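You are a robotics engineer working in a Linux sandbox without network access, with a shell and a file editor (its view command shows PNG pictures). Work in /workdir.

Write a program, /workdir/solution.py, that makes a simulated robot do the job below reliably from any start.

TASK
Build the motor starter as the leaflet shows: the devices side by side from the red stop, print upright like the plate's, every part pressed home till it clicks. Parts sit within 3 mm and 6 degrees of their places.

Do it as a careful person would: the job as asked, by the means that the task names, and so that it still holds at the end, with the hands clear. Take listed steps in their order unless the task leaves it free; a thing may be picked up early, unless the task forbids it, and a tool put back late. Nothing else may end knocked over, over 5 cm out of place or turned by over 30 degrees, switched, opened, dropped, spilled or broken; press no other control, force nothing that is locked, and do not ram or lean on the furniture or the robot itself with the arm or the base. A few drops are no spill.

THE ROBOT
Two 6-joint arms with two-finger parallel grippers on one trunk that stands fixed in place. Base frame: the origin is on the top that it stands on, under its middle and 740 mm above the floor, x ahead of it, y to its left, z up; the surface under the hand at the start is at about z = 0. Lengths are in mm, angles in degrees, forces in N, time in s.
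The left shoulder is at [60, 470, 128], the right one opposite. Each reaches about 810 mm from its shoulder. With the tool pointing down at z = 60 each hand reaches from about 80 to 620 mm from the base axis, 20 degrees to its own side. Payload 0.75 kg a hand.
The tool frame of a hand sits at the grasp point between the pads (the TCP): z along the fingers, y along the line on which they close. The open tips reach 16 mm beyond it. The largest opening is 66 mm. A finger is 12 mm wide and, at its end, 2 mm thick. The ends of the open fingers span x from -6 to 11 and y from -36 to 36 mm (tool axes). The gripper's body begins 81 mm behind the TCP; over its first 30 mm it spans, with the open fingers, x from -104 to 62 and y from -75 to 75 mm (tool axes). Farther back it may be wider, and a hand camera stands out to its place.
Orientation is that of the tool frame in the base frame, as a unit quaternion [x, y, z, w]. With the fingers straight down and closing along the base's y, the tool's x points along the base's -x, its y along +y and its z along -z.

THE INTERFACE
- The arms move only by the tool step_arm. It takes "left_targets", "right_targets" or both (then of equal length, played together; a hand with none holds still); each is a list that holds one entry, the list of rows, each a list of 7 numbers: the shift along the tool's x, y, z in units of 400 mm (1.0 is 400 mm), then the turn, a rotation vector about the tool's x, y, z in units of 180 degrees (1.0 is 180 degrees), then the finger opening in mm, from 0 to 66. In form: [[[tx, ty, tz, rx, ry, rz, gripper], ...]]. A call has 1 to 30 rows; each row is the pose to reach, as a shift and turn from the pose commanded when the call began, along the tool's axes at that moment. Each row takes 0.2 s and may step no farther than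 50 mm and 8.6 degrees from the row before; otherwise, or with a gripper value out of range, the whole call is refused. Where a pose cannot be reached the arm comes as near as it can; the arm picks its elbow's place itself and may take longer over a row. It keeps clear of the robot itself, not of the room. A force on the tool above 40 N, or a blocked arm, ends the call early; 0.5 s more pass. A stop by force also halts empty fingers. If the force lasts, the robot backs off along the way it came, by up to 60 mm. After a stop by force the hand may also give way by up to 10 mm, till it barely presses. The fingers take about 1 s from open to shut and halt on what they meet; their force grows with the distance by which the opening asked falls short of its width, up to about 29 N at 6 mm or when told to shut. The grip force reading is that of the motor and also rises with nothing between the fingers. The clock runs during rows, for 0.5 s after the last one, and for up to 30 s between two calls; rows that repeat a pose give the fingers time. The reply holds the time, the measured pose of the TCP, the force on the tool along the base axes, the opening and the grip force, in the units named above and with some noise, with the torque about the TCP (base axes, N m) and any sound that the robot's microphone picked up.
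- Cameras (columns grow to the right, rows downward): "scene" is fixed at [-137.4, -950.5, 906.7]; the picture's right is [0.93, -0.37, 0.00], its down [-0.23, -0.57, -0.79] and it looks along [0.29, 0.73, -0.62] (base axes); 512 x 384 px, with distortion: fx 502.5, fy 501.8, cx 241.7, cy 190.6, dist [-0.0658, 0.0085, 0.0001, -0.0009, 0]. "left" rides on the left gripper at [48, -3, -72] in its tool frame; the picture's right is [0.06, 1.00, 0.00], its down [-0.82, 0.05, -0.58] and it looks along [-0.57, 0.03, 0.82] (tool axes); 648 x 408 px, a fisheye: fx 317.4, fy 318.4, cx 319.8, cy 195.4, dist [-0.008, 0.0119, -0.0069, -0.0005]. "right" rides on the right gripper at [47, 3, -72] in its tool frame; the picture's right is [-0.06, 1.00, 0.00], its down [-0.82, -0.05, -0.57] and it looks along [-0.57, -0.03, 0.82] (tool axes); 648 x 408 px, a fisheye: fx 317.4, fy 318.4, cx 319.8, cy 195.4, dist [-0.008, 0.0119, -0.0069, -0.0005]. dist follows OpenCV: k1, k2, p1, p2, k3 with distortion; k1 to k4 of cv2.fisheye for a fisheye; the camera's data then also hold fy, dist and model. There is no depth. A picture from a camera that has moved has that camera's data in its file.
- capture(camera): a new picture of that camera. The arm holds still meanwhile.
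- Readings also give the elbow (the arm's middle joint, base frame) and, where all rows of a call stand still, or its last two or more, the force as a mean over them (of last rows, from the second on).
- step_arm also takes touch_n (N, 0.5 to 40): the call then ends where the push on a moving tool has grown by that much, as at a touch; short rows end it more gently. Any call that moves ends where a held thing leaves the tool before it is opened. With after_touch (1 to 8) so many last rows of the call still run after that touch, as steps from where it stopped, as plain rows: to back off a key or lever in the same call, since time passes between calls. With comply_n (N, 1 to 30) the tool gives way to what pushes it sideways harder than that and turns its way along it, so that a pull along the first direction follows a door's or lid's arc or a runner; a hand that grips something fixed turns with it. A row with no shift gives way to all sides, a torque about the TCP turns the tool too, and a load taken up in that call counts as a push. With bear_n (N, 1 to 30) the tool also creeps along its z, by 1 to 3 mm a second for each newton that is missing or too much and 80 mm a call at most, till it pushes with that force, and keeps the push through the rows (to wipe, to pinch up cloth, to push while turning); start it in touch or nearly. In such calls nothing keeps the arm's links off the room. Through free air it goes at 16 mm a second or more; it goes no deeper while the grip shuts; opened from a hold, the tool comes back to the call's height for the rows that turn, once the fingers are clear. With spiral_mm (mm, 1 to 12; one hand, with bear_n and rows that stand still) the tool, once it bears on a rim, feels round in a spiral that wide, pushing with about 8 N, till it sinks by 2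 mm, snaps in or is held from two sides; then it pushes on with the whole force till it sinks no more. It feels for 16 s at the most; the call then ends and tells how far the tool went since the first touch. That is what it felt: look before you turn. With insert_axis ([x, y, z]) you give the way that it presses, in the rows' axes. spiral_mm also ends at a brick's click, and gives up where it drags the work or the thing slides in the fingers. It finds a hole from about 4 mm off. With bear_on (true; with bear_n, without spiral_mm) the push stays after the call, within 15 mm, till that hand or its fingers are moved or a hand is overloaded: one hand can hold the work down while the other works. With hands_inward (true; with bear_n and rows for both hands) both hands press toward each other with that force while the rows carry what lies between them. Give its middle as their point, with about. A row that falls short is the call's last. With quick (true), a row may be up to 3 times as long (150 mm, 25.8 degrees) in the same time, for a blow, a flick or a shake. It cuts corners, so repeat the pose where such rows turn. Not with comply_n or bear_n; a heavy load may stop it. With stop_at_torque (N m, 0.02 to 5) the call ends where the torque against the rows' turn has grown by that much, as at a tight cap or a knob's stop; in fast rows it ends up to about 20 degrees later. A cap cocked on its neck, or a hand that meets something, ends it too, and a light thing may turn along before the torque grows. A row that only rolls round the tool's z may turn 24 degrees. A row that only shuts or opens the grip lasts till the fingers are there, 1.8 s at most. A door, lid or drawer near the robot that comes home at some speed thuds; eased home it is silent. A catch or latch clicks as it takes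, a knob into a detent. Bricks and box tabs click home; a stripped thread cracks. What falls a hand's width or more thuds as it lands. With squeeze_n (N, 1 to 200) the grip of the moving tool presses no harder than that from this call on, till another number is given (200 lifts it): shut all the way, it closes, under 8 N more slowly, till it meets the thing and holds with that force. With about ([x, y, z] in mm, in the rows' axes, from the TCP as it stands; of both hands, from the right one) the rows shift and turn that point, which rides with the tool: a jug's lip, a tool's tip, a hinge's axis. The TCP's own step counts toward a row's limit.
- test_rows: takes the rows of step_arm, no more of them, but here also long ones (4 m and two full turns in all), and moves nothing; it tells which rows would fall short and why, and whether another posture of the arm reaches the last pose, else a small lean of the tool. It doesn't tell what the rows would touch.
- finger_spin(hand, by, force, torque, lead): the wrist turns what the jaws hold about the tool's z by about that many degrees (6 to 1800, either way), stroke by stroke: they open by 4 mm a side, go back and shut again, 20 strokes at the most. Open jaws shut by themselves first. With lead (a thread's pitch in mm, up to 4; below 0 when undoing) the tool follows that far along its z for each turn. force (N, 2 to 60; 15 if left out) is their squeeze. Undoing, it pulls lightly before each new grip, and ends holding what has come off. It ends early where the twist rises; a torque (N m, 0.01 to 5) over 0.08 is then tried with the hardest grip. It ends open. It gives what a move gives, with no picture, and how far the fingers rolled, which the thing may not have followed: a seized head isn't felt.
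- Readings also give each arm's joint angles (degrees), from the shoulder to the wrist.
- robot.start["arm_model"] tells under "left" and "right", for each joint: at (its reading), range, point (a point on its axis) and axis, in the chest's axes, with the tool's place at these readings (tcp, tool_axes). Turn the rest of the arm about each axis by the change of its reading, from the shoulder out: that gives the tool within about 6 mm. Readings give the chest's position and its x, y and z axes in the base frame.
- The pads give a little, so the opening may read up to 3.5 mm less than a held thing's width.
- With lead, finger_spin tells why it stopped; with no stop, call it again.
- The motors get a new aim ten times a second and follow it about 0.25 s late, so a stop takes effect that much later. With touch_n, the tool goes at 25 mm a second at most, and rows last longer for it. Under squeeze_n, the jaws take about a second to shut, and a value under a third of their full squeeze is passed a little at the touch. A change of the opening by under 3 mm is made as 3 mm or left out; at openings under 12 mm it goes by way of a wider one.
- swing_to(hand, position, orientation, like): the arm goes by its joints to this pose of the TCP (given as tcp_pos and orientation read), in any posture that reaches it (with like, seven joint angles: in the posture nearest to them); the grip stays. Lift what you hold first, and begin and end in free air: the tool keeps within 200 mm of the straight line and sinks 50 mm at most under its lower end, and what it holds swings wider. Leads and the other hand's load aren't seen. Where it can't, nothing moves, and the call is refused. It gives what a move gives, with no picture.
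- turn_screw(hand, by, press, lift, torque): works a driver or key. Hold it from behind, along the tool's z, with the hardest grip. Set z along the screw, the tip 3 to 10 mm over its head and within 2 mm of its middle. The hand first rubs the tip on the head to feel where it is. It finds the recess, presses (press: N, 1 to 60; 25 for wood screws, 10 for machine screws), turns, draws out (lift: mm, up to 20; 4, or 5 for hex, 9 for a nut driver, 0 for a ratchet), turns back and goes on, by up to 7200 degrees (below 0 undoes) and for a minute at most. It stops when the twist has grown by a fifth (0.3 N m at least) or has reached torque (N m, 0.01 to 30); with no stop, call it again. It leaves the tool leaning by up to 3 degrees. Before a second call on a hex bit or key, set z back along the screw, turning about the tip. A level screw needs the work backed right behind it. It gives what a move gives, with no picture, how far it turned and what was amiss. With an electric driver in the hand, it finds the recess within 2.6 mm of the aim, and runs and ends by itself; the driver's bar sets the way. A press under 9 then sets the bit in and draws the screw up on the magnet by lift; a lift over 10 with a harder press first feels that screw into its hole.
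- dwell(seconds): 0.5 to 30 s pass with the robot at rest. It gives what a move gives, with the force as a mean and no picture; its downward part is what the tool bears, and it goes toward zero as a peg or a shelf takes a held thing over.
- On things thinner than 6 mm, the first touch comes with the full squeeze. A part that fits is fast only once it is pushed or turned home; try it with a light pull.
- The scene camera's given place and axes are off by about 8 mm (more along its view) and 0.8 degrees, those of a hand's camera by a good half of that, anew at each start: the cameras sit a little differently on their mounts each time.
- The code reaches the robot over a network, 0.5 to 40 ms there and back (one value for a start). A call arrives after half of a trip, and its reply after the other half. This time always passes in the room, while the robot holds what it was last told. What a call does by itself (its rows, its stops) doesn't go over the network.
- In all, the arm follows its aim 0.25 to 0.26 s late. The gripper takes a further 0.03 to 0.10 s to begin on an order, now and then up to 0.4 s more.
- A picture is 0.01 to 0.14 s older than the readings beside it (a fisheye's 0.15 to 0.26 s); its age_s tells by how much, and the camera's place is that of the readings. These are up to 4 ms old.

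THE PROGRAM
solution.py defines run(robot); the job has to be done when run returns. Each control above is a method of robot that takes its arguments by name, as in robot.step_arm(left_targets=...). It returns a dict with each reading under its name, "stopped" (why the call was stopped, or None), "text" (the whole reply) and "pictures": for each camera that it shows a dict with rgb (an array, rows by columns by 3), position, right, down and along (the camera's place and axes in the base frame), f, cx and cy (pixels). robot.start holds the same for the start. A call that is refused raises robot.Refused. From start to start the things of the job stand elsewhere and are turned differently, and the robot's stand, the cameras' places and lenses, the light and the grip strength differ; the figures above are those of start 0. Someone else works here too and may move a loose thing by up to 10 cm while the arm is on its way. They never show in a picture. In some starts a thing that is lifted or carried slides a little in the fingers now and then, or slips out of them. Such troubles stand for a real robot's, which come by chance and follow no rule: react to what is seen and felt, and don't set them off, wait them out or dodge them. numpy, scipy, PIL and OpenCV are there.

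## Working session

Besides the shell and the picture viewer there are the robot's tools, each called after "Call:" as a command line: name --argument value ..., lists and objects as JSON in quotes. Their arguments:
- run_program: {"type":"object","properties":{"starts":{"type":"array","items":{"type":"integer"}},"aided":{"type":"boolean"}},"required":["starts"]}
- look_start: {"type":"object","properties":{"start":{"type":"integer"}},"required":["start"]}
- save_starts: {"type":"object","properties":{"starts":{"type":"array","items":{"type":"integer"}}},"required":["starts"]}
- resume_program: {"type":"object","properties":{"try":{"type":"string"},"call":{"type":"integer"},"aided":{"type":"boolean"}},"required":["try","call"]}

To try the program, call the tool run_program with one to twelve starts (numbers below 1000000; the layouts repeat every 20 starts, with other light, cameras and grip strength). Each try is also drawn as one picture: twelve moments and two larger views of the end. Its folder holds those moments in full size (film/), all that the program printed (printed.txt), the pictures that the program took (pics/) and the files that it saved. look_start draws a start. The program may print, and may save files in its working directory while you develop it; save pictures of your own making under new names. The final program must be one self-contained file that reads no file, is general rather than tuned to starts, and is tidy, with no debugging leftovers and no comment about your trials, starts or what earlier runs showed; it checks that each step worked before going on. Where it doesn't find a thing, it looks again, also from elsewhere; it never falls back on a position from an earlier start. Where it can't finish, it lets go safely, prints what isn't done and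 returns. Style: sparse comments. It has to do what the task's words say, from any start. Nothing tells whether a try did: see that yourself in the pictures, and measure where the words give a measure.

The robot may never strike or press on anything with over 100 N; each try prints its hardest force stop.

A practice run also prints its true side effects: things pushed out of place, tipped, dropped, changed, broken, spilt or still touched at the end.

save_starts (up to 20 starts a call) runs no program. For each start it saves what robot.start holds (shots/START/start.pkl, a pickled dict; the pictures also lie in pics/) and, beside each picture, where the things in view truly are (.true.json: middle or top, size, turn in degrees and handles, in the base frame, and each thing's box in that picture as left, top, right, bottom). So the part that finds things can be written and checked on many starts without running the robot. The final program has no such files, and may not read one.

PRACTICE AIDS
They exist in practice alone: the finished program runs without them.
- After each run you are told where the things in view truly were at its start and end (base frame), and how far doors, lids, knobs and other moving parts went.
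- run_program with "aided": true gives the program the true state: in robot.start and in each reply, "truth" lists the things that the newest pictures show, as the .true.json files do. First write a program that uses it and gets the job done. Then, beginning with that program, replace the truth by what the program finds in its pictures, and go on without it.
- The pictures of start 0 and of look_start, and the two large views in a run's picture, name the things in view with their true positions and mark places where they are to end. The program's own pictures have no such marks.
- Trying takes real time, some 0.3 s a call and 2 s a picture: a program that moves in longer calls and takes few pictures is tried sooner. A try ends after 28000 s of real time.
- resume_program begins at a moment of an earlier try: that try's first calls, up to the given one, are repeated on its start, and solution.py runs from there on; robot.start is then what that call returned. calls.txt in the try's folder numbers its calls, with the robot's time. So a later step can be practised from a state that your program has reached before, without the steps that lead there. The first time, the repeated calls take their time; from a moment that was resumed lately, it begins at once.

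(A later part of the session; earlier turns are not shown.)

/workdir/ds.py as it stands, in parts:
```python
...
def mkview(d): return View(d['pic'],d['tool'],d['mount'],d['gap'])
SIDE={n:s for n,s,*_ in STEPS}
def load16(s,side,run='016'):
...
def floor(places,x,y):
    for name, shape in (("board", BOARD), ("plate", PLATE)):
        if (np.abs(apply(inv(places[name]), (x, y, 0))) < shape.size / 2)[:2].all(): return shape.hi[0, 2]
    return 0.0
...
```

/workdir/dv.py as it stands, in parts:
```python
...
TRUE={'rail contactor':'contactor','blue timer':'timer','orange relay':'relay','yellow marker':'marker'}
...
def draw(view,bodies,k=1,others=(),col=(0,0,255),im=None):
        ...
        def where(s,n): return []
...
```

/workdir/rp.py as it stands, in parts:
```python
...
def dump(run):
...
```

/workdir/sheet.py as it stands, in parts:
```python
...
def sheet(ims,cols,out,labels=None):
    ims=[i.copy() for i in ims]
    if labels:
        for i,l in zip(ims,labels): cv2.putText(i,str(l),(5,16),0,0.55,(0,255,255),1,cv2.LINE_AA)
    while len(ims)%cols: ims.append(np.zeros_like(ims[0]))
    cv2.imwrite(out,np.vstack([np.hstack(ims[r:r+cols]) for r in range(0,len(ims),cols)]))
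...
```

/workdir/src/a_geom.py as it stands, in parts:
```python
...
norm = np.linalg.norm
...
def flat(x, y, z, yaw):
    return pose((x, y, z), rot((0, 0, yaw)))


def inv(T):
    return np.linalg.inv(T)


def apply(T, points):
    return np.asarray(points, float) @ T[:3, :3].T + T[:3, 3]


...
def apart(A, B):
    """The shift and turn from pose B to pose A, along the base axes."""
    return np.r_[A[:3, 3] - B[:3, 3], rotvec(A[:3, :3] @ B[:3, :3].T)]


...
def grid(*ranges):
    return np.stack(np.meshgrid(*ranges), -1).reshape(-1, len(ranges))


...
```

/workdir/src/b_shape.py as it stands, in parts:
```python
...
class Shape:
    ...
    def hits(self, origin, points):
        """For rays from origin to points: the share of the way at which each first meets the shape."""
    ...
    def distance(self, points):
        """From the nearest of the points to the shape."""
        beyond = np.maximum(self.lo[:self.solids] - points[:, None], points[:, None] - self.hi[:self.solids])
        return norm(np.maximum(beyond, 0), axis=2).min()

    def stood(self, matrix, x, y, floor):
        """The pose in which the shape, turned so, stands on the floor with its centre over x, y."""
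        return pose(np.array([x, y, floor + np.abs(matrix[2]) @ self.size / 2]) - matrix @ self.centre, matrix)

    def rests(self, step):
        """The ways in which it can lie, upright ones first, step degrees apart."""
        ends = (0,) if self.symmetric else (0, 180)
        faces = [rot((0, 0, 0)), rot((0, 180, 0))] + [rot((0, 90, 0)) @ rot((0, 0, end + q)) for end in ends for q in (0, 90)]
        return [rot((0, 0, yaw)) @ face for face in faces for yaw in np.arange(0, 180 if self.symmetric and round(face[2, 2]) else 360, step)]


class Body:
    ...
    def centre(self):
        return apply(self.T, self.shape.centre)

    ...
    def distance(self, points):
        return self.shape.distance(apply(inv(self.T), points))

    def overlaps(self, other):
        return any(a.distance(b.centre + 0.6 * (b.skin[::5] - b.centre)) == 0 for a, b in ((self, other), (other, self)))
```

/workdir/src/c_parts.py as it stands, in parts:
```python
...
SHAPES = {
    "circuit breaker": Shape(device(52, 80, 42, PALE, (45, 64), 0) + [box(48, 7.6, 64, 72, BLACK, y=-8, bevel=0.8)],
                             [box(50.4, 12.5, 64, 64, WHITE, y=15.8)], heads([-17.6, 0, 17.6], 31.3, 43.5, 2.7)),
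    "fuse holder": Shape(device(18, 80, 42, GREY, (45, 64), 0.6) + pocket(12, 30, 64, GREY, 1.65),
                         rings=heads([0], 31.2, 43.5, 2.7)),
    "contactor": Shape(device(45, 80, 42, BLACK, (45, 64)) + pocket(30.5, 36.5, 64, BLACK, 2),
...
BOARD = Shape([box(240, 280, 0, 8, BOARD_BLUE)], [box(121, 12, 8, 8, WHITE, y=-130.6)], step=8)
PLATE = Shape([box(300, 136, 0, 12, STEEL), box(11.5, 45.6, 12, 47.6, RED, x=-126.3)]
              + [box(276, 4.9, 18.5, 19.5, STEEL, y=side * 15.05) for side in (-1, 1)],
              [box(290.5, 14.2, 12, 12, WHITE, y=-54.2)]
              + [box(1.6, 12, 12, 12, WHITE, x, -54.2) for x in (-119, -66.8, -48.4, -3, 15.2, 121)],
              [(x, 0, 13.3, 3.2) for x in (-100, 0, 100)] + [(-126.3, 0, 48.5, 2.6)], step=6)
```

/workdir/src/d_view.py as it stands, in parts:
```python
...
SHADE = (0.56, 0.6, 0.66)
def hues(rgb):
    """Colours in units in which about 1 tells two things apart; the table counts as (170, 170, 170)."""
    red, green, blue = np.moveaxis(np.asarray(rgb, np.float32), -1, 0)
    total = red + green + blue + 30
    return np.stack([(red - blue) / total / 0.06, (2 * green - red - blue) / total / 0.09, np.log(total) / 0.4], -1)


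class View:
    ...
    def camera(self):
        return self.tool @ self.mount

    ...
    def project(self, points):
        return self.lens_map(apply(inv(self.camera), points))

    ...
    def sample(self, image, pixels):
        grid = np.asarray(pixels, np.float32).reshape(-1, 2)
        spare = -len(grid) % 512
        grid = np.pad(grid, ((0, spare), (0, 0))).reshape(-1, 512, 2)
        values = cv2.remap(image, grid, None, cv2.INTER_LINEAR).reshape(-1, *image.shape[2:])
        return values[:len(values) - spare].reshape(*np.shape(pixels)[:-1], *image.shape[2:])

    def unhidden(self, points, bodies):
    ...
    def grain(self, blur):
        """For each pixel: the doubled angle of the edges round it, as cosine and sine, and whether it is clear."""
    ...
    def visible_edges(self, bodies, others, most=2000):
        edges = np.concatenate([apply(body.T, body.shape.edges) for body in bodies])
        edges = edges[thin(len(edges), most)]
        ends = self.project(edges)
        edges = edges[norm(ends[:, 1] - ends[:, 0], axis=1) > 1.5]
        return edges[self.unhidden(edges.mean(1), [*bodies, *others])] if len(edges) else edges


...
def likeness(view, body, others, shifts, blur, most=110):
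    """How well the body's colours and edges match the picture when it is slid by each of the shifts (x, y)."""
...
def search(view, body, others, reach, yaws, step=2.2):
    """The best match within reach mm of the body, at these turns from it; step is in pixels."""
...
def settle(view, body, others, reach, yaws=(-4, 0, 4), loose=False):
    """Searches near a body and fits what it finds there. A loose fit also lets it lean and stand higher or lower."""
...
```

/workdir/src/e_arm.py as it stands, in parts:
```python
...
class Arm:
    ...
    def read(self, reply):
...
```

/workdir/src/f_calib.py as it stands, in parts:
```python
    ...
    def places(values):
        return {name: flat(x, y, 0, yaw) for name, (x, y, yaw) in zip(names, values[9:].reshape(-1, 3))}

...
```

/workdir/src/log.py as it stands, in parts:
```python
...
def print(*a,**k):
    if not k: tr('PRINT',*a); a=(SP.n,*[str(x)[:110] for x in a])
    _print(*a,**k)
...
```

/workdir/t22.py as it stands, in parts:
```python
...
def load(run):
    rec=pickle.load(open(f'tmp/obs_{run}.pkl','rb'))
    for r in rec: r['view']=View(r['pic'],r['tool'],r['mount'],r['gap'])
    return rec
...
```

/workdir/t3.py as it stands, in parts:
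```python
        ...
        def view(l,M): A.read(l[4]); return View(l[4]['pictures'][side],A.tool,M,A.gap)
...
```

View /workdir/tmp/v.png

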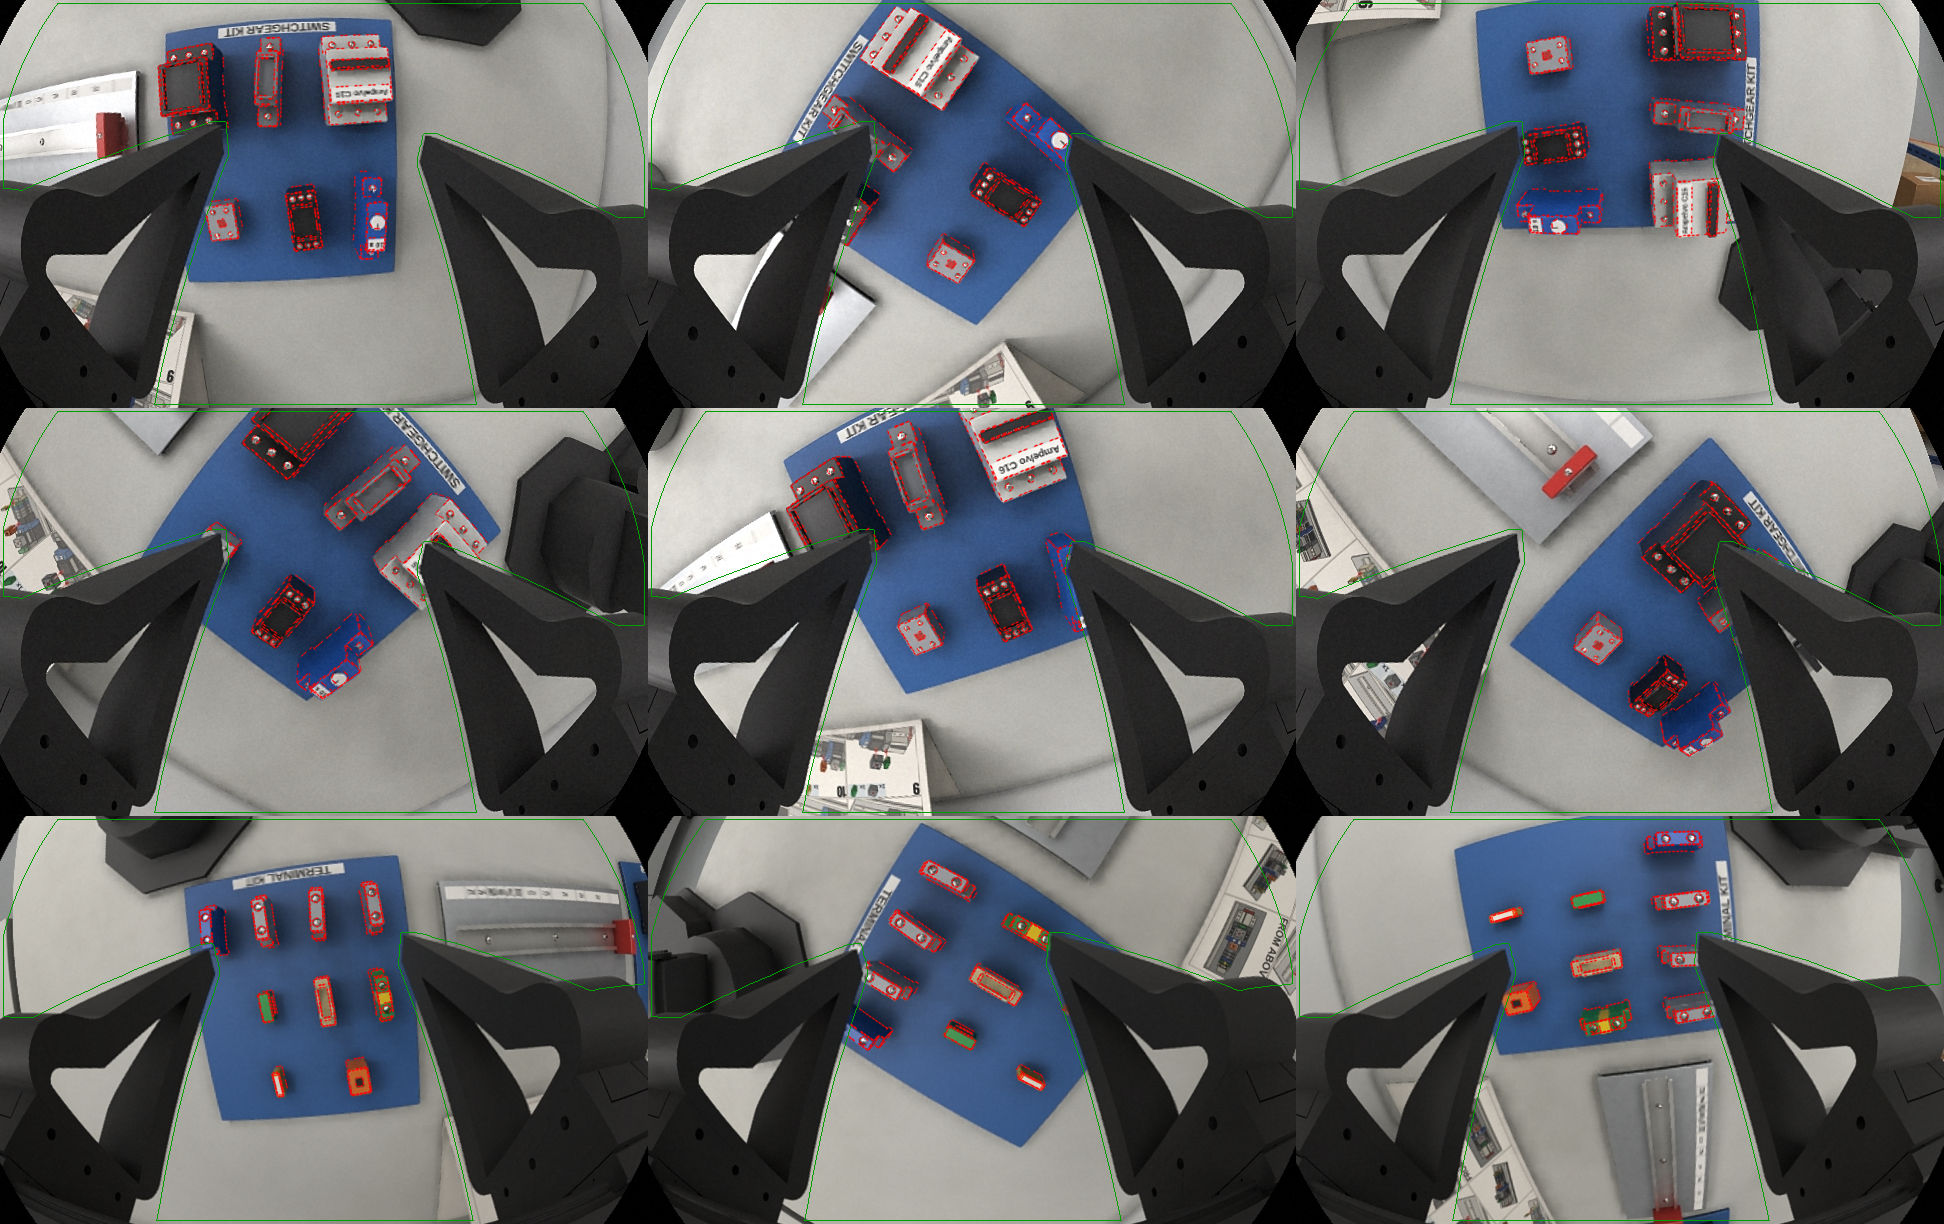

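```bash
cd /workdir; cat > t40.py <<'E'
from ds import *
import os
cv2.setNumThreads(1)
def cands(view, shape, cells, rests, others, n=10):
    found, shifts = [], grid(*[np.arange(-24, 25, 4.0)] * 2)
    for cell in cells:
        near = [other for other in others if other.distance(np.array([cell])) < 110]
        bodies = [Body(shape, shape.stood(rest, *cell)) for rest in rests]
        if any(likeness(view, body, near, shifts, 2.1, 30)[0].max() > 0.3 for body in bodies[::20]):
            matches = sorted((search(view, body, near, 26, [0], 3) for body in bodies), key=lambda match: -match[0])
            found += [match for match in matches[:1 + len(rests) // 12] if not any(map(match[1].overlaps, near))]
    found.sort(key=lambda match: -match[0])
    out=[]
    for sc,b in found:
        if all(norm(b.centre-o.centre)>12 or norm(apart(b.T,o.T)[3:])>30 for o in out): out.append(b)
        if len(out)>=n: break
    return [settle(view,b,others,4)[1].T for b in out]
rec=[]
if sys.argv[1]=='up':
  for s in (8,9,1,18):
    for side in ('left','right'):
        D,parts=load16(s,side); V=[mkview(d) for d in D['find']]; done=set()
        for i,p in enumerate(parts):
            if p.name in done: continue
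            done.add(p.name); oth=[o for o in parts if o is not p]+[Body(PLATE,D['places']['plate'])]
            k=2*(s%2); c=D['find'][k]['spot']; steps=np.arange(-125,126,50)
            cells=[(x,y,floor(D['places'],x,y)) for x,y in c[:2]+grid(steps,steps)]
            far=cands(V[k],p.shape,cells,p.shape.rests(12),oth+[p],6)
            near=sum((cands(V[j],p.shape,[(*p.centre[:2],8)],p.shape.rests(12),oth,4) for j in (0,1)),[])
            rec.append(dict(s=s,side=side,i=i,name=p.name,far=far,near=near,k=k)); print(s,p.name,len(far),len(near),flush=True)
            pickle.dump(rec,open('tmp/cand_up.pkl','wb'))
E
cat > t41.py <<'E'
from ds import *
for s in (12,14,15):
    D=pickle.load(open(f'runs/015_start{s}/views.pkl','rb'))
    for side in ('left','right'):
        ds=[d for d in D if d['side']==side]; T={}
        for d in ds:
            for t in d['truth']: T[(t['name'],tuple(t['centre']))]=t
        print(s,side,[(d['spot'],d['yaw']) for d in ds][:0],len(ds))
        for t in T.values():
            if SIDE.get(TRUE.get(t['name'],t['name']))==side: print('   ',t['name'],t['centre'],t['yaw'],t['tilt'],t['foot_top_z'])
E
(timeout 3000 python3 t40.py up > tmp/t40.log 2>&1 &); python3 t41.py
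```

```text
12 left [] 12
    circuit breaker [224.0, 362.0, 44.0] -82.0 0 [8.0, 81.0]
    fuse holder [237.0, 160.0, 15.0] -89.0 79 [0.0, 31.0]
    rail contactor [235.0, 219.0, 42.0] -87.0 0 [8.0, 77.0]
    blue timer [340.0, 326.0, 42.0] -87.0 0 [8.0, 75.0]
    relay socket [406.0, 256.0, 27.0] -4.0 180 [8.0, 46.0]
    auxiliary block [313.0, 160.0, 12.0] 84.0 180 [0.0, 24.0]
12 right [] 12
    grey terminal [230.0, -245.0, 31.0] -88.0 0 [8.0, 55.0]
    grey terminal [87.0, -76.0, 6.0] -179.0 90 [0.0, 12.0]
    grey terminal [227.0, -349.0, 31.0] -89.0 0 [8.0, 55.0]
    blue terminal [226.0, -403.0, 31.0] -93.0 0 [8.0, 55.0]
    earth terminal [435.0, -236.0, 33.0] -90.0 173 [8.0, 59.0]
    end stop [325.0, -194.0, 12.0] 89.0 104 [0.0, 23.0]
    fuse carrier [338.0, -328.0, 23.0] -79.0 90 [8.0, 38.0]
    orange relay [464.0, -212.0, 18.0] -90.0 72 [0.0, 37.0]
    yellow marker [467.0, -243.0, 14.0] -90.0 90 [0.0, 28.0]
14 left [] 12
    circuit breaker [239.0, 363.0, 44.0] -83.0 0 [8.0, 81.0]
    fuse holder [-6.0, 90.0, 35.0] -96.0 0 [0.0, 70.0]
    rail contactor [250.0, 218.0, 42.0] -84.0 0 [8.0, 77.0]
    blue timer [423.0, 62.0, 9.0] 102.0 90 [0.0, 18.0]
    relay socket [356.0, 245.0, 27.0] -86.0 0 [8.0, 46.0]
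    auxiliary block [311.0, 79.0, 24.0] -92.0 0 [12.0, 36.0]
14 right [] 12
    grey terminal [154.0, -259.0, 11.0] -6.0 90 [0.0, 23.0]
    grey terminal [224.0, -299.0, 31.0] -99.0 0 [8.0, 55.0]
    grey terminal [219.0, -351.0, 31.0] -93.0 0 [8.0, 55.0]
    blue terminal [214.0, -405.0, 31.0] -97.0 0 [8.0, 55.0]
    earth terminal [269.0, -248.0, 14.0] -79.0 90 [8.0, 20.0]
    end stop [270.0, -204.0, 14.0] -95.0 79 [-1.0, 28.0]
    fuse carrier [83.0, -108.0, 11.0] -88.0 0 [0.0, 22.0]
    orange relay [340.0, -192.0, 17.0] -98.0 0 [0.0, 34.0]
    yellow marker [374.0, -348.0, 19.0] -97.0 0 [8.0, 30.0]
15 left [] 12
    circuit breaker [222.0, 335.0, 44.0] -87.0 0 [8.0, 81.0]
    fuse holder [464.0, 167.0, 52.0] -94.0 52 [-1.0, 105.0]
    rail contactor [222.0, 189.0, 42.0] -88.0 0 [8.0, 77.0]
    blue timer [315.0, 134.0, 35.0] -89.0 51 [7.0, 63.0]
    relay socket [378.0, 78.0, 19.0] 12.0 0 [0.0, 38.0]
    auxiliary block [321.0, 104.0, 24.0] -89.0 0 [12.0, 36.0]
15 right [] 12
    grey terminal [230.0, -244.0, 31.0] -97.0 0 [8.0, 55.0]
    grey terminal [228.0, -281.0, 31.0] -103.0 0 [8.0, 55.0]
    grey terminal [212.0, -346.0, 31.0] -98.0 0 [8.0, 55.0]
    blue terminal [203.0, -399.0, 31.0] -102.0 0 [8.0, 55.0]
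    earth terminal [294.0, -202.0, 23.0] -92.0 0 [0.0, 47.0]
    end stop [425.0, -201.0, 7.0] -112.0 90 [0.0, 14.0]
    fuse carrier [225.0, -621.0, 6.0] 10.0 90 [0.0, 12.0]
    orange relay [369.0, -263.0, 25.0] -95.0 0 [8.0, 42.0]
    yellow marker [356.0, -330.0, 19.0] -95.0 0 [8.0, 30.0]
```

```bash
cd /workdir; cat >> t40.py <<'E'
else:
  for s in (12,14,15):
    D=pickle.load(open(f'runs/015_start{s}/views.pkl','rb'))
    for side in ('left','right'):
        ds=[d for d in D if d['side']==side]; T={}; V=[mkview(d) for d in ds]; places=ds[-1]['places']
        for d in ds:
            for t in d['truth']: T[(t['name'],tuple(t['centre']))]=t
        tb=[t for t in T.values() if ('switchgear' if side=='left' else 'terminal kit') in t['name']][0]
        M=places['board']@inv(flat(*tb['centre'][:2],0,tb['yaw']))
        for t in T.values():
            n=TRUE.get(t['name'],t['name'])
            if SIDE.get(n)!=side or (t['tilt']==0 and t['foot_top_z'][0]==8): continue
            c=apply(M,t['centre']); sh=SHAPES[n]; ball=c+grid(*[(-15,0,15)]*3)
            vis=[v.unhidden(ball,[]).mean()*300/max(200,norm(v.camera[:3,3]-c)) for v in V]; best=np.argsort(vis)[::-1][:3]
            oth=[Body(PLATE,places['plate'])]
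            near=sum((cands(V[j],sh,[(*c[:2],floor(places,*c[:2]))],sh.rests(12),oth,4) for j in best[:2]),[])
            rec.append(dict(s=s,side=side,name=n,near=near,best=best,c=c,truth=t)); print(s,n,len(near),np.array(vis)[best],flush=True)
            pickle.dump(rec,open('tmp/cand_drop.pkl','wb'))
E
time python3 t40.py drop; cat tmp/t40.log | wc -l
```

```text
12 fuse holder 7 [1.5  1.2  1.15]
12 relay socket 8 [1.14 1.12 0.91]
12 auxiliary block 8 [1.44 1.15 1.12]
12 grey terminal 8 [1.03 0.9  0.9 ]
12 earth terminal 8 [1.29 1.09 0.95]
12 end stop 7 [1.5  1.27 1.13]
12 fuse carrier 8 [1.5  1.19 1.15]
12 relay 8 [1.15 0.99 0.85]
12 marker 4 [1.11 0.97 0.87]
14 fuse holder 8 [0.81 0.65 0.38]
14 timer 8 [1.16 0.87 0.83]
14 auxiliary block 2 [1.45 1.28 1.2 ]
14 grey terminal 8 [1.24 1.02 1.01]
14 earth terminal 7 [1.25 1.16 1.14]
14 end stop 7 [1.5  1.32 1.16]
14 fuse carrier 8 [1.09 0.91 0.84]
14 relay 7 [1.39 1.26 1.16]
15 fuse holder 8 [1.03 0.84 0.81]
15 timer 8 [1.31 1.25 1.18]
15 relay socket 8 [1.38 0.94 0.9 ]
15 auxiliary block 8 [1.5  1.35 1.2 ]
15 earth terminal 6 [1.5  1.35 1.21]
15 end stop 7 [1.09 1.01 0.86]
15 fuse carrier 3 [0.54 0.02 0.  ]
1
real	0m28.900s
user	0m28.392s
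sys	0m0.255s
```

```bash
cd /workdir; sleep 240; cat tmp/t40.log
```

```text
8 circuit breaker 6 8
8 fuse holder 6 8
8 contactor 6 8
8 timer 6 8
8 relay socket 6 8
8 auxiliary block 6 8
8 grey terminal 6 7
8 blue terminal 6 6
8 earth terminal 6 6
8 end stop 6 8
8 fuse carrier 6 8
8 relay 0 8
8 marker 6 6
9 circuit breaker 6 8
9 fuse holder 6 8
9 contactor 6 8
9 timer 6 8
9 relay socket 6 8
9 auxiliary block 6 8
9 grey terminal 6 8
9 blue terminal 6 6
9 earth terminal 5 8
9 end stop 6 8
9 fuse carrier 4 8
9 relay 0 8
9 marker 6 3
```

```bash
cd /workdir; cat > t42.py <<'E'
from ds import *
cv2.setNumThreads(1)
def detail(view,body,others):
    shape, eye = body.shape, apply(inv(body.T), view.camera[:3, 3])
    sight = eye - shape.spots
    facing = (sight * shape.normals).sum(1) / norm(sight, axis=1)
    ch=np.flatnonzero(facing>0.05); P=apply(body.T,shape.spots[ch])
    own=shape.hits(eye,shape.spots[ch])>0.995
    ch,P=ch[own],P[own]
    vis=view.unhidden(P,others)
    expected = hues(shape.colours[ch] * np.where(shape.normals[ch] @ body.T[2:3, :3].T > 0.5, 1, SHADE))
    leeway = 1 + 0.15 * norm(expected[:, :2], axis=1, keepdims=True) * (1, 1, 0)
    diff=(view.sample(view.hues, view.project(P)) - expected) / leeway
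    edges=view.visible_edges([body],others)
    out=dict(T=body.T,vis=vis,facing=facing[ch],diff=diff,col=shape.colours[ch],top=shape.normals[ch] @ body.T[2, :3],dist=norm(view.camera[:3,3]-body.centre))
    if len(edges)<8: return None
    along = np.diff(view.project(edges), axis=1)[:, 0] @ (1, 1j); doubled = -(along / np.abs(along)) ** 2
    g=view.sample(view.grain(1.2),view.project(edges.mean(1)))
    out.update(edge=g[:,0]*doubled.real+g[:,1]*doubled.imag,doubled=doubled,len=np.abs(along),edges=edges)
    return out
out=[]
def upright(T): return T[2,2]>0.9
for r in pickle.load(open('tmp/cand_up.pkl','rb')):
    D,parts=load16(r['s'],r['side']); V=[mkview(d) for d in D['find']]; p=parts[r['i']]
    oth=[o for o in parts if o is not p]+[Body(PLATE,D['places']['plate'])]
    for kind,Ts in (('true',[p.T]),('far',r['far']),('near',r['near'])):
        for T in Ts:
            b=Body(p.shape,T); k=kind
            if kind=='near':
                ways=[T,T@flat(0,0,0,180)] if p.shape.symmetric else [T]
                if min(norm(apart(w,p.T)[3:]) for w in ways)<15 and norm(b.centre-p.centre)<6: continue
            o=oth+[p]*(kind=='far')
            out.append(dict(s=r['s'],name=p.name,kind=k,k=r['k'],src='up',d=[detail(v,settle(v,b,o,3,(0,))[1],o) for v in V],T=T))
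    print(r['s'],p.name,flush=True)
pickle.dump(out,open('tmp/det_up.pkl','wb'))
E
sleep 200; cat tmp/t40.log | wc -l; pgrep -f t40.py
```

```text
45
5447
5448
```

```bash
cd /workdir; sleep 60; pgrep -f "t40.py up"; time python3 t42.py | tail -1
cat > t43.py <<'E'
from ds import *
R=pickle.load(open('tmp/det_up.pkl','rb'))
def share(d): return (d['vis']*d['facing']).sum()/d['facing'].sum()
def col0(d):
    w=d['vis']*d['facing']; return (w/(1+((d['diff']**2).sum(1)/2)**2)).sum()/(w.sum()+1e-9)
def colg(d,p=0.5):
    w=d['vis']*d['facing']; c=1/(1+((d['diff']**2).sum(1)/2)**2); key=d['col']@(1,1000,1e6)
    for k in set(key): m=key==k; w[m]/=(w[m].sum()+1)**p
    return (w*c).sum()/(w.sum()+1e-9)
def e0(d): return d['edge'].mean()
def ebal(d):
    # weakest direction
    ang=np.exp(1j*np.radians(np.arange(0,360,45))); w=np.maximum(0,(d['doubled'][None]*ang[:,None]).real)**2
    return (((w*d['edge']).sum(1)+3*e0(d))/(w.sum(1)+3)).min()
F={'old':lambda d:col0(d)*e0(d),'colg':lambda d:colg(d)*e0(d),'bal':lambda d:colg(d)*ebal(d),'mix':lambda d:colg(d)*(ebal(d)+e0(d))/2}
def joint(f,ds,k=0.3,mode='mean'):
    ds=[d for d in ds if d and d['vis'].sum()>3]
    if not ds: return 0
    w=np.array([share(d) for d in ds]); s=np.array([max(f(d),0.02) for d in ds])
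    if mode=='mean': return (w*s).sum()/(w.sum()+k)
    return np.exp((w*np.log(s)).sum()/w.sum())*w.sum()/(w.sum()+k)
if __name__=='__main__':
  names=list(dict.fromkeys(r['name'] for r in R))
  for mode,views in (('mean',(0,1)),('geo',(0,1)),('geo',(0,1,2,3))):
    print(mode,views,' | '.join(F))
    for n in names:
        row=n.ljust(16)
        for fn,f in F.items():
            sc={k:[] for k in('true','far','near')}; ratio=[]
            for s in (8,9,1,18):
                rs=[r for r in R if r['name']==n and r['s']==s]
                g=lambda r:joint(f,[r['d'][i+(r['k'] if r['kind']=='far' and len(views)==2 else 0)] for i in views],mode=mode)
                t=[g(r) for r in rs if r['kind']=='true'][0]; sc['true'].append(t)
                sc['far']+=[g(r) for r in rs if r['kind']=='far']; ratio+=[g(r)/t for r in rs if r['kind']=='near']
            row+=' | %.2f %.2f r%.2f'%(min(sc['true']),max(sc['far']+[0]),max(ratio+[0]))
        print(row)
E
python3 t43.py
```

```text
18 marker
mean (0, 1) old | colg | bal | mix
circuit breaker  | 0.59 0.20 r0.71 | 0.59 0.20 r0.67 | 0.27 0.12 r1.18 | 0.43 0.15 r0.79
fuse holder      | 0.49 0.27 r0.67 | 0.49 0.27 r0.67 | 0.38 0.10 r0.72 | 0.44 0.13 r0.68
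contactor        | 0.38 0.07 r0.81 | 0.38 0.07 r0.81 | 0.34 0.03 r0.56 | 0.36 0.05 r0.67
timer            | 0.41 0.17 r0.88 | 0.40 0.17 r0.83 | 0.29 0.11 r0.85 | 0.35 0.14 r0.84
relay socket     | 0.41 0.08 r1.02 | 0.41 0.08 r1.02 | 0.34 0.04 r0.95 | 0.38 0.06 r0.98
auxiliary block  | 0.50 0.41 r1.16 | 0.48 0.40 r1.22 | 0.32 0.36 r1.36 | 0.40 0.38 r1.28
grey terminal    | 0.60 0.29 r0.75 | 0.60 0.29 r0.75 | 0.50 0.17 r0.66 | 0.56 0.23 r0.69
blue terminal    | 0.47 0.26 r0.65 | 0.47 0.26 r0.65 | 0.39 0.14 r0.49 | 0.43 0.20 r0.56
earth terminal   | 0.48 0.10 r0.45 | 0.48 0.10 r0.44 | 0.43 0.07 r0.25 | 0.46 0.09 r0.35
end stop         | 0.56 0.17 r0.99 | 0.56 0.17 r0.99 | 0.41 0.08 r0.86 | 0.49 0.09 r0.94
fuse carrier     | 0.69 0.49 r1.00 | 0.66 0.44 r1.00 | 0.50 0.40 r1.01 | 0.58 0.42 r1.01
relay            | 0.65 0.00 r1.00 | 0.60 0.00 r1.07 | 0.54 0.00 r1.07 | 0.57 0.00 r1.07
marker           | 0.54 0.13 r0.52 | 0.55 0.14 r0.51 | 0.40 0.05 r0.53 | 0.47 0.05 r0.52
geo (0, 1) old | colg | bal | mix
circuit breaker  | 0.59 0.20 r0.70 | 0.59 0.20 r0.67 | 0.26 0.08 r0.96 | 0.43 0.12 r0.68
fuse holder      | 0.49 0.24 r0.67 | 0.49 0.24 r0.67 | 0.38 0.08 r0.71 | 0.44 0.11 r0.67
contactor        | 0.38 0.07 r0.74 | 0.38 0.07 r0.74 | 0.33 0.03 r0.52 | 0.36 0.05 r0.61
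timer            | 0.41 0.17 r0.87 | 0.40 0.17 r0.81 | 0.29 0.11 r0.82 | 0.35 0.14 r0.81
relay socket     | 0.41 0.08 r1.02 | 0.41 0.08 r1.02 | 0.34 0.04 r0.95 | 0.38 0.04 r0.98
auxiliary block  | 0.50 0.40 r1.16 | 0.47 0.40 r1.22 | 0.31 0.36 r1.40 | 0.39 0.38 r1.29
grey terminal    | 0.60 0.29 r0.75 | 0.60 0.29 r0.75 | 0.50 0.17 r0.62 | 0.55 0.22 r0.67
blue terminal    | 0.46 0.26 r0.62 | 0.46 0.26 r0.62 | 0.39 0.14 r0.40 | 0.43 0.20 r0.51
earth terminal   | 0.48 0.10 r0.45 | 0.48 0.10 r0.43 | 0.43 0.07 r0.24 | 0.45 0.09 r0.35
end stop         | 0.56 0.17 r0.99 | 0.56 0.17 r0.99 | 0.41 0.05 r0.86 | 0.49 0.06 r0.93
fuse carrier     | 0.68 0.49 r1.00 | 0.65 0.44 r1.01 | 0.46 0.40 r1.01 | 0.56 0.42 r1.01
relay            | 0.65 0.00 r1.00 | 0.60 0.00 r1.07 | 0.53 0.00 r1.07 | 0.57 0.00 r1.07
marker           | 0.54 0.13 r0.52 | 0.55 0.14 r0.51 | 0.39 0.02 r0.53 | 0.47 0.05 r0.52
geo (0, 1, 2, 3) old | colg | bal | mix
circuit breaker  | 0.61 0.21 r0.66 | 0.61 0.19 r0.61 | 0.23 0.04 r0.96 | 0.43 0.09 r0.68
fuse holder      | 0.50 0.18 r0.58 | 0.50 0.18 r0.58 | 0.41 0.06 r0.52 | 0.46 0.09 r0.55
contactor        | 0.43 0.06 r0.57 | 0.43 0.06 r0.57 | 0.39 0.03 r0.48 | 0.41 0.04 r0.53
timer            | 0.44 0.14 r0.86 | 0.43 0.14 r0.79 | 0.31 0.09 r0.79 | 0.37 0.11 r0.79
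relay socket     | 0.36 0.08 r0.92 | 0.36 0.08 r0.92 | 0.25 0.03 r1.00 | 0.31 0.04 r0.93
auxiliary block  | 0.58 0.31 r1.17 | 0.55 0.30 r1.25 | 0.32 0.26 r1.84 | 0.44 0.28 r1.43
grey terminal    | 0.72 0.29 r0.75 | 0.72 0.29 r0.75 | 0.56 0.16 r0.68 | 0.65 0.22 r0.72
blue terminal    | 0.48 0.24 r0.58 | 0.48 0.24 r0.58 | 0.40 0.10 r0.38 | 0.44 0.17 r0.44
earth terminal   | 0.57 0.06 r0.48 | 0.57 0.06 r0.48 | 0.51 0.03 r0.30 | 0.54 0.04 r0.39
end stop         | 0.58 0.14 r0.93 | 0.58 0.14 r0.93 | 0.43 0.03 r0.81 | 0.51 0.04 r0.88
fuse carrier     | 0.63 0.69 r1.01 | 0.59 0.64 r1.01 | 0.44 0.55 r1.01 | 0.52 0.60 r1.01
relay            | 0.65 0.00 r1.00 | 0.60 0.00 r1.07 | 0.55 0.00 r1.06 | 0.58 0.00 r1.07
marker           | 0.52 0.09 r0.60 | 0.54 0.10 r0.58 | 0.31 0.02 r0.65 | 0.44 0.04 r0.60
real	0m50.437s
user	0m50.242s
sys	0m0.274s
```

```bash
cd /workdir; cat > t44.py <<'E'
from t43 import *
ims=[]
for n in ('auxiliary block','fuse carrier','grey terminal','blue terminal'):
    rs=sorted([r for r in R if r['name']==n and r['kind']=='far'],key=lambda r:-joint(F['old'],r['d']))[:3 if n[0] in 'af' else 1]
    for r in rs:
        D,parts=load16(r['s'],SIDE[n]); V=[mkview(d) for d in D['find']]
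        for v,d in zip(V,r['d']):
            b=Body(SHAPES[n],d['T'] if d else r['T']); im=draw(v,[b] if d else [],2); c=(v.project(b.centre)*2).astype(int)
            im=cv2.copyMakeBorder(im,400,400,400,400,0); c=np.clip(c+400,100,[1500,1100]); im=im[c[1]-100:c[1]+100,c[0]-100:c[0]+100].copy()
            cv2.putText(im,'%d %.2f %.1f'%(r['s'],F['old'](d),share(d)) if d else '-',(3,15),0,.5,(0,255,255)); ims.append(im)
sheet(ims,8,'tmp/v.png')
E
python3 t44.py
```

```text
(no output)
```

View /workdir/tmp/v.png

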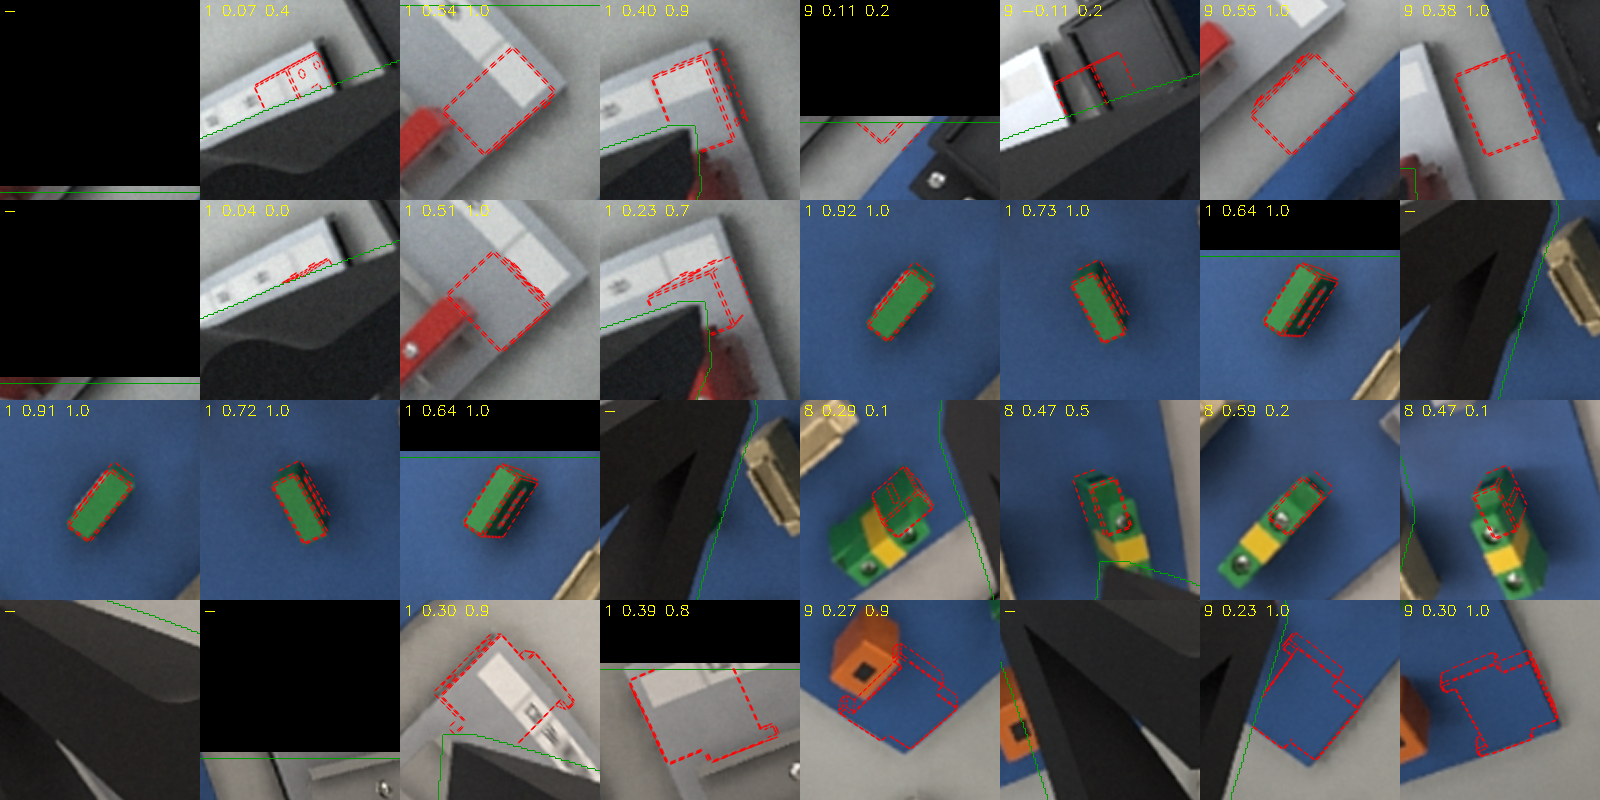

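```bash
cd /workdir; python3 - <<'E'
s=open('t42.py').read()
s=s.replace("out=[]\n","""def ignoring(self,bodies,others):
    view=copy.copy(self); view.clear=self.clear.copy(); view.grains={}
    cv2.polylines(view.clear,np.round(self.project(self.visible_edges(bodies,others))).astype(np.int32),False,0,5)
    return view
out=[]
""")
s=s.replace("    for kind,Ts","    V=[ignoring(v,[Body(BOARD,D['places']['board']),oth[-1]],oth) for v in V]\n    for kind,Ts")
s=s.replace("            o=oth+[p]*(kind=='far')","            o=oth+[p]*(kind=='far')\n            if kind=='far' and settle(V[r['k']],b,o,3,(0,))[1].overlaps(p): continue")
open('t42b.py','w').write(s)
E
cp tmp/det_up.pkl tmp/det_up0.pkl; python3 t42b.py | tail -1; python3 t43.py | head -28; python3 t44.py
```

```text
18 marker
mean (0, 1) old | colg | bal | mix
circuit breaker  | 0.58 0.13 r0.71 | 0.59 0.13 r0.69 | 0.25 0.06 r1.51 | 0.42 0.09 r0.93
fuse holder      | 0.49 0.24 r0.74 | 0.49 0.24 r0.74 | 0.38 0.06 r0.72 | 0.44 0.12 r0.69
contactor        | 0.37 0.06 r0.84 | 0.37 0.06 r0.84 | 0.33 0.02 r0.67 | 0.35 0.04 r0.75
timer            | 0.38 0.10 r0.96 | 0.37 0.10 r0.92 | 0.26 0.02 r0.93 | 0.32 0.05 r0.93
relay socket     | 0.41 0.08 r1.02 | 0.41 0.08 r1.02 | 0.34 0.04 r0.95 | 0.38 0.06 r0.98
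auxiliary block  | 0.50 0.22 r1.16 | 0.48 0.22 r1.22 | 0.32 0.11 r1.36 | 0.40 0.13 r1.28
grey terminal    | 0.60 0.16 r0.75 | 0.60 0.16 r0.75 | 0.50 0.07 r0.68 | 0.56 0.08 r0.71
blue terminal    | 0.47 0.17 r0.65 | 0.47 0.17 r0.65 | 0.39 0.06 r0.49 | 0.43 0.08 r0.56
earth terminal   | 0.47 0.10 r0.49 | 0.47 0.08 r0.48 | 0.41 0.02 r0.31 | 0.44 0.04 r0.40
end stop         | 0.56 0.10 r0.99 | 0.56 0.10 r0.99 | 0.41 0.04 r0.86 | 0.49 0.05 r0.94
fuse carrier     | 0.69 0.30 r1.00 | 0.66 0.30 r1.00 | 0.50 0.28 r1.01 | 0.58 0.29 r1.01
relay            | 0.65 0.00 r1.00 | 0.60 0.00 r1.07 | 0.54 0.00 r1.07 | 0.57 0.00 r1.07
marker           | 0.54 0.11 r0.52 | 0.55 0.11 r0.51 | 0.40 0.02 r0.53 | 0.47 0.05 r0.52
geo (0, 1) old | colg | bal | mix
circuit breaker  | 0.58 0.13 r0.69 | 0.59 0.13 r0.66 | 0.25 0.06 r1.29 | 0.42 0.09 r0.82
fuse holder      | 0.49 0.22 r0.74 | 0.49 0.22 r0.74 | 0.38 0.04 r0.71 | 0.44 0.10 r0.69
contactor        | 0.37 0.06 r0.72 | 0.37 0.06 r0.72 | 0.32 0.02 r0.58 | 0.35 0.04 r0.65
timer            | 0.38 0.10 r0.96 | 0.37 0.10 r0.91 | 0.26 0.02 r0.91 | 0.32 0.05 r0.91
relay socket     | 0.41 0.08 r1.02 | 0.41 0.08 r1.02 | 0.34 0.03 r0.95 | 0.38 0.04 r0.98
auxiliary block  | 0.50 0.15 r1.16 | 0.47 0.15 r1.22 | 0.31 0.07 r1.40 | 0.39 0.10 r1.29
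grey terminal    | 0.60 0.16 r0.75 | 0.60 0.16 r0.75 | 0.50 0.07 r0.66 | 0.55 0.08 r0.69
blue terminal    | 0.46 0.17 r0.62 | 0.46 0.17 r0.62 | 0.39 0.04 r0.40 | 0.43 0.08 r0.51
earth terminal   | 0.47 0.10 r0.49 | 0.47 0.08 r0.48 | 0.40 0.02 r0.29 | 0.44 0.04 r0.40
end stop         | 0.56 0.09 r0.99 | 0.56 0.09 r0.99 | 0.41 0.04 r0.86 | 0.49 0.05 r0.93
fuse carrier     | 0.68 0.29 r1.00 | 0.65 0.29 r1.01 | 0.46 0.27 r1.01 | 0.56 0.28 r1.01
relay            | 0.65 0.00 r1.00 | 0.60 0.00 r1.07 | 0.53 0.00 r1.07 | 0.57 0.00 r1.07
marker           | 0.54 0.11 r0.52 | 0.55 0.11 r0.51 | 0.39 0.02 r0.53 | 0.47 0.05 r0.52
```

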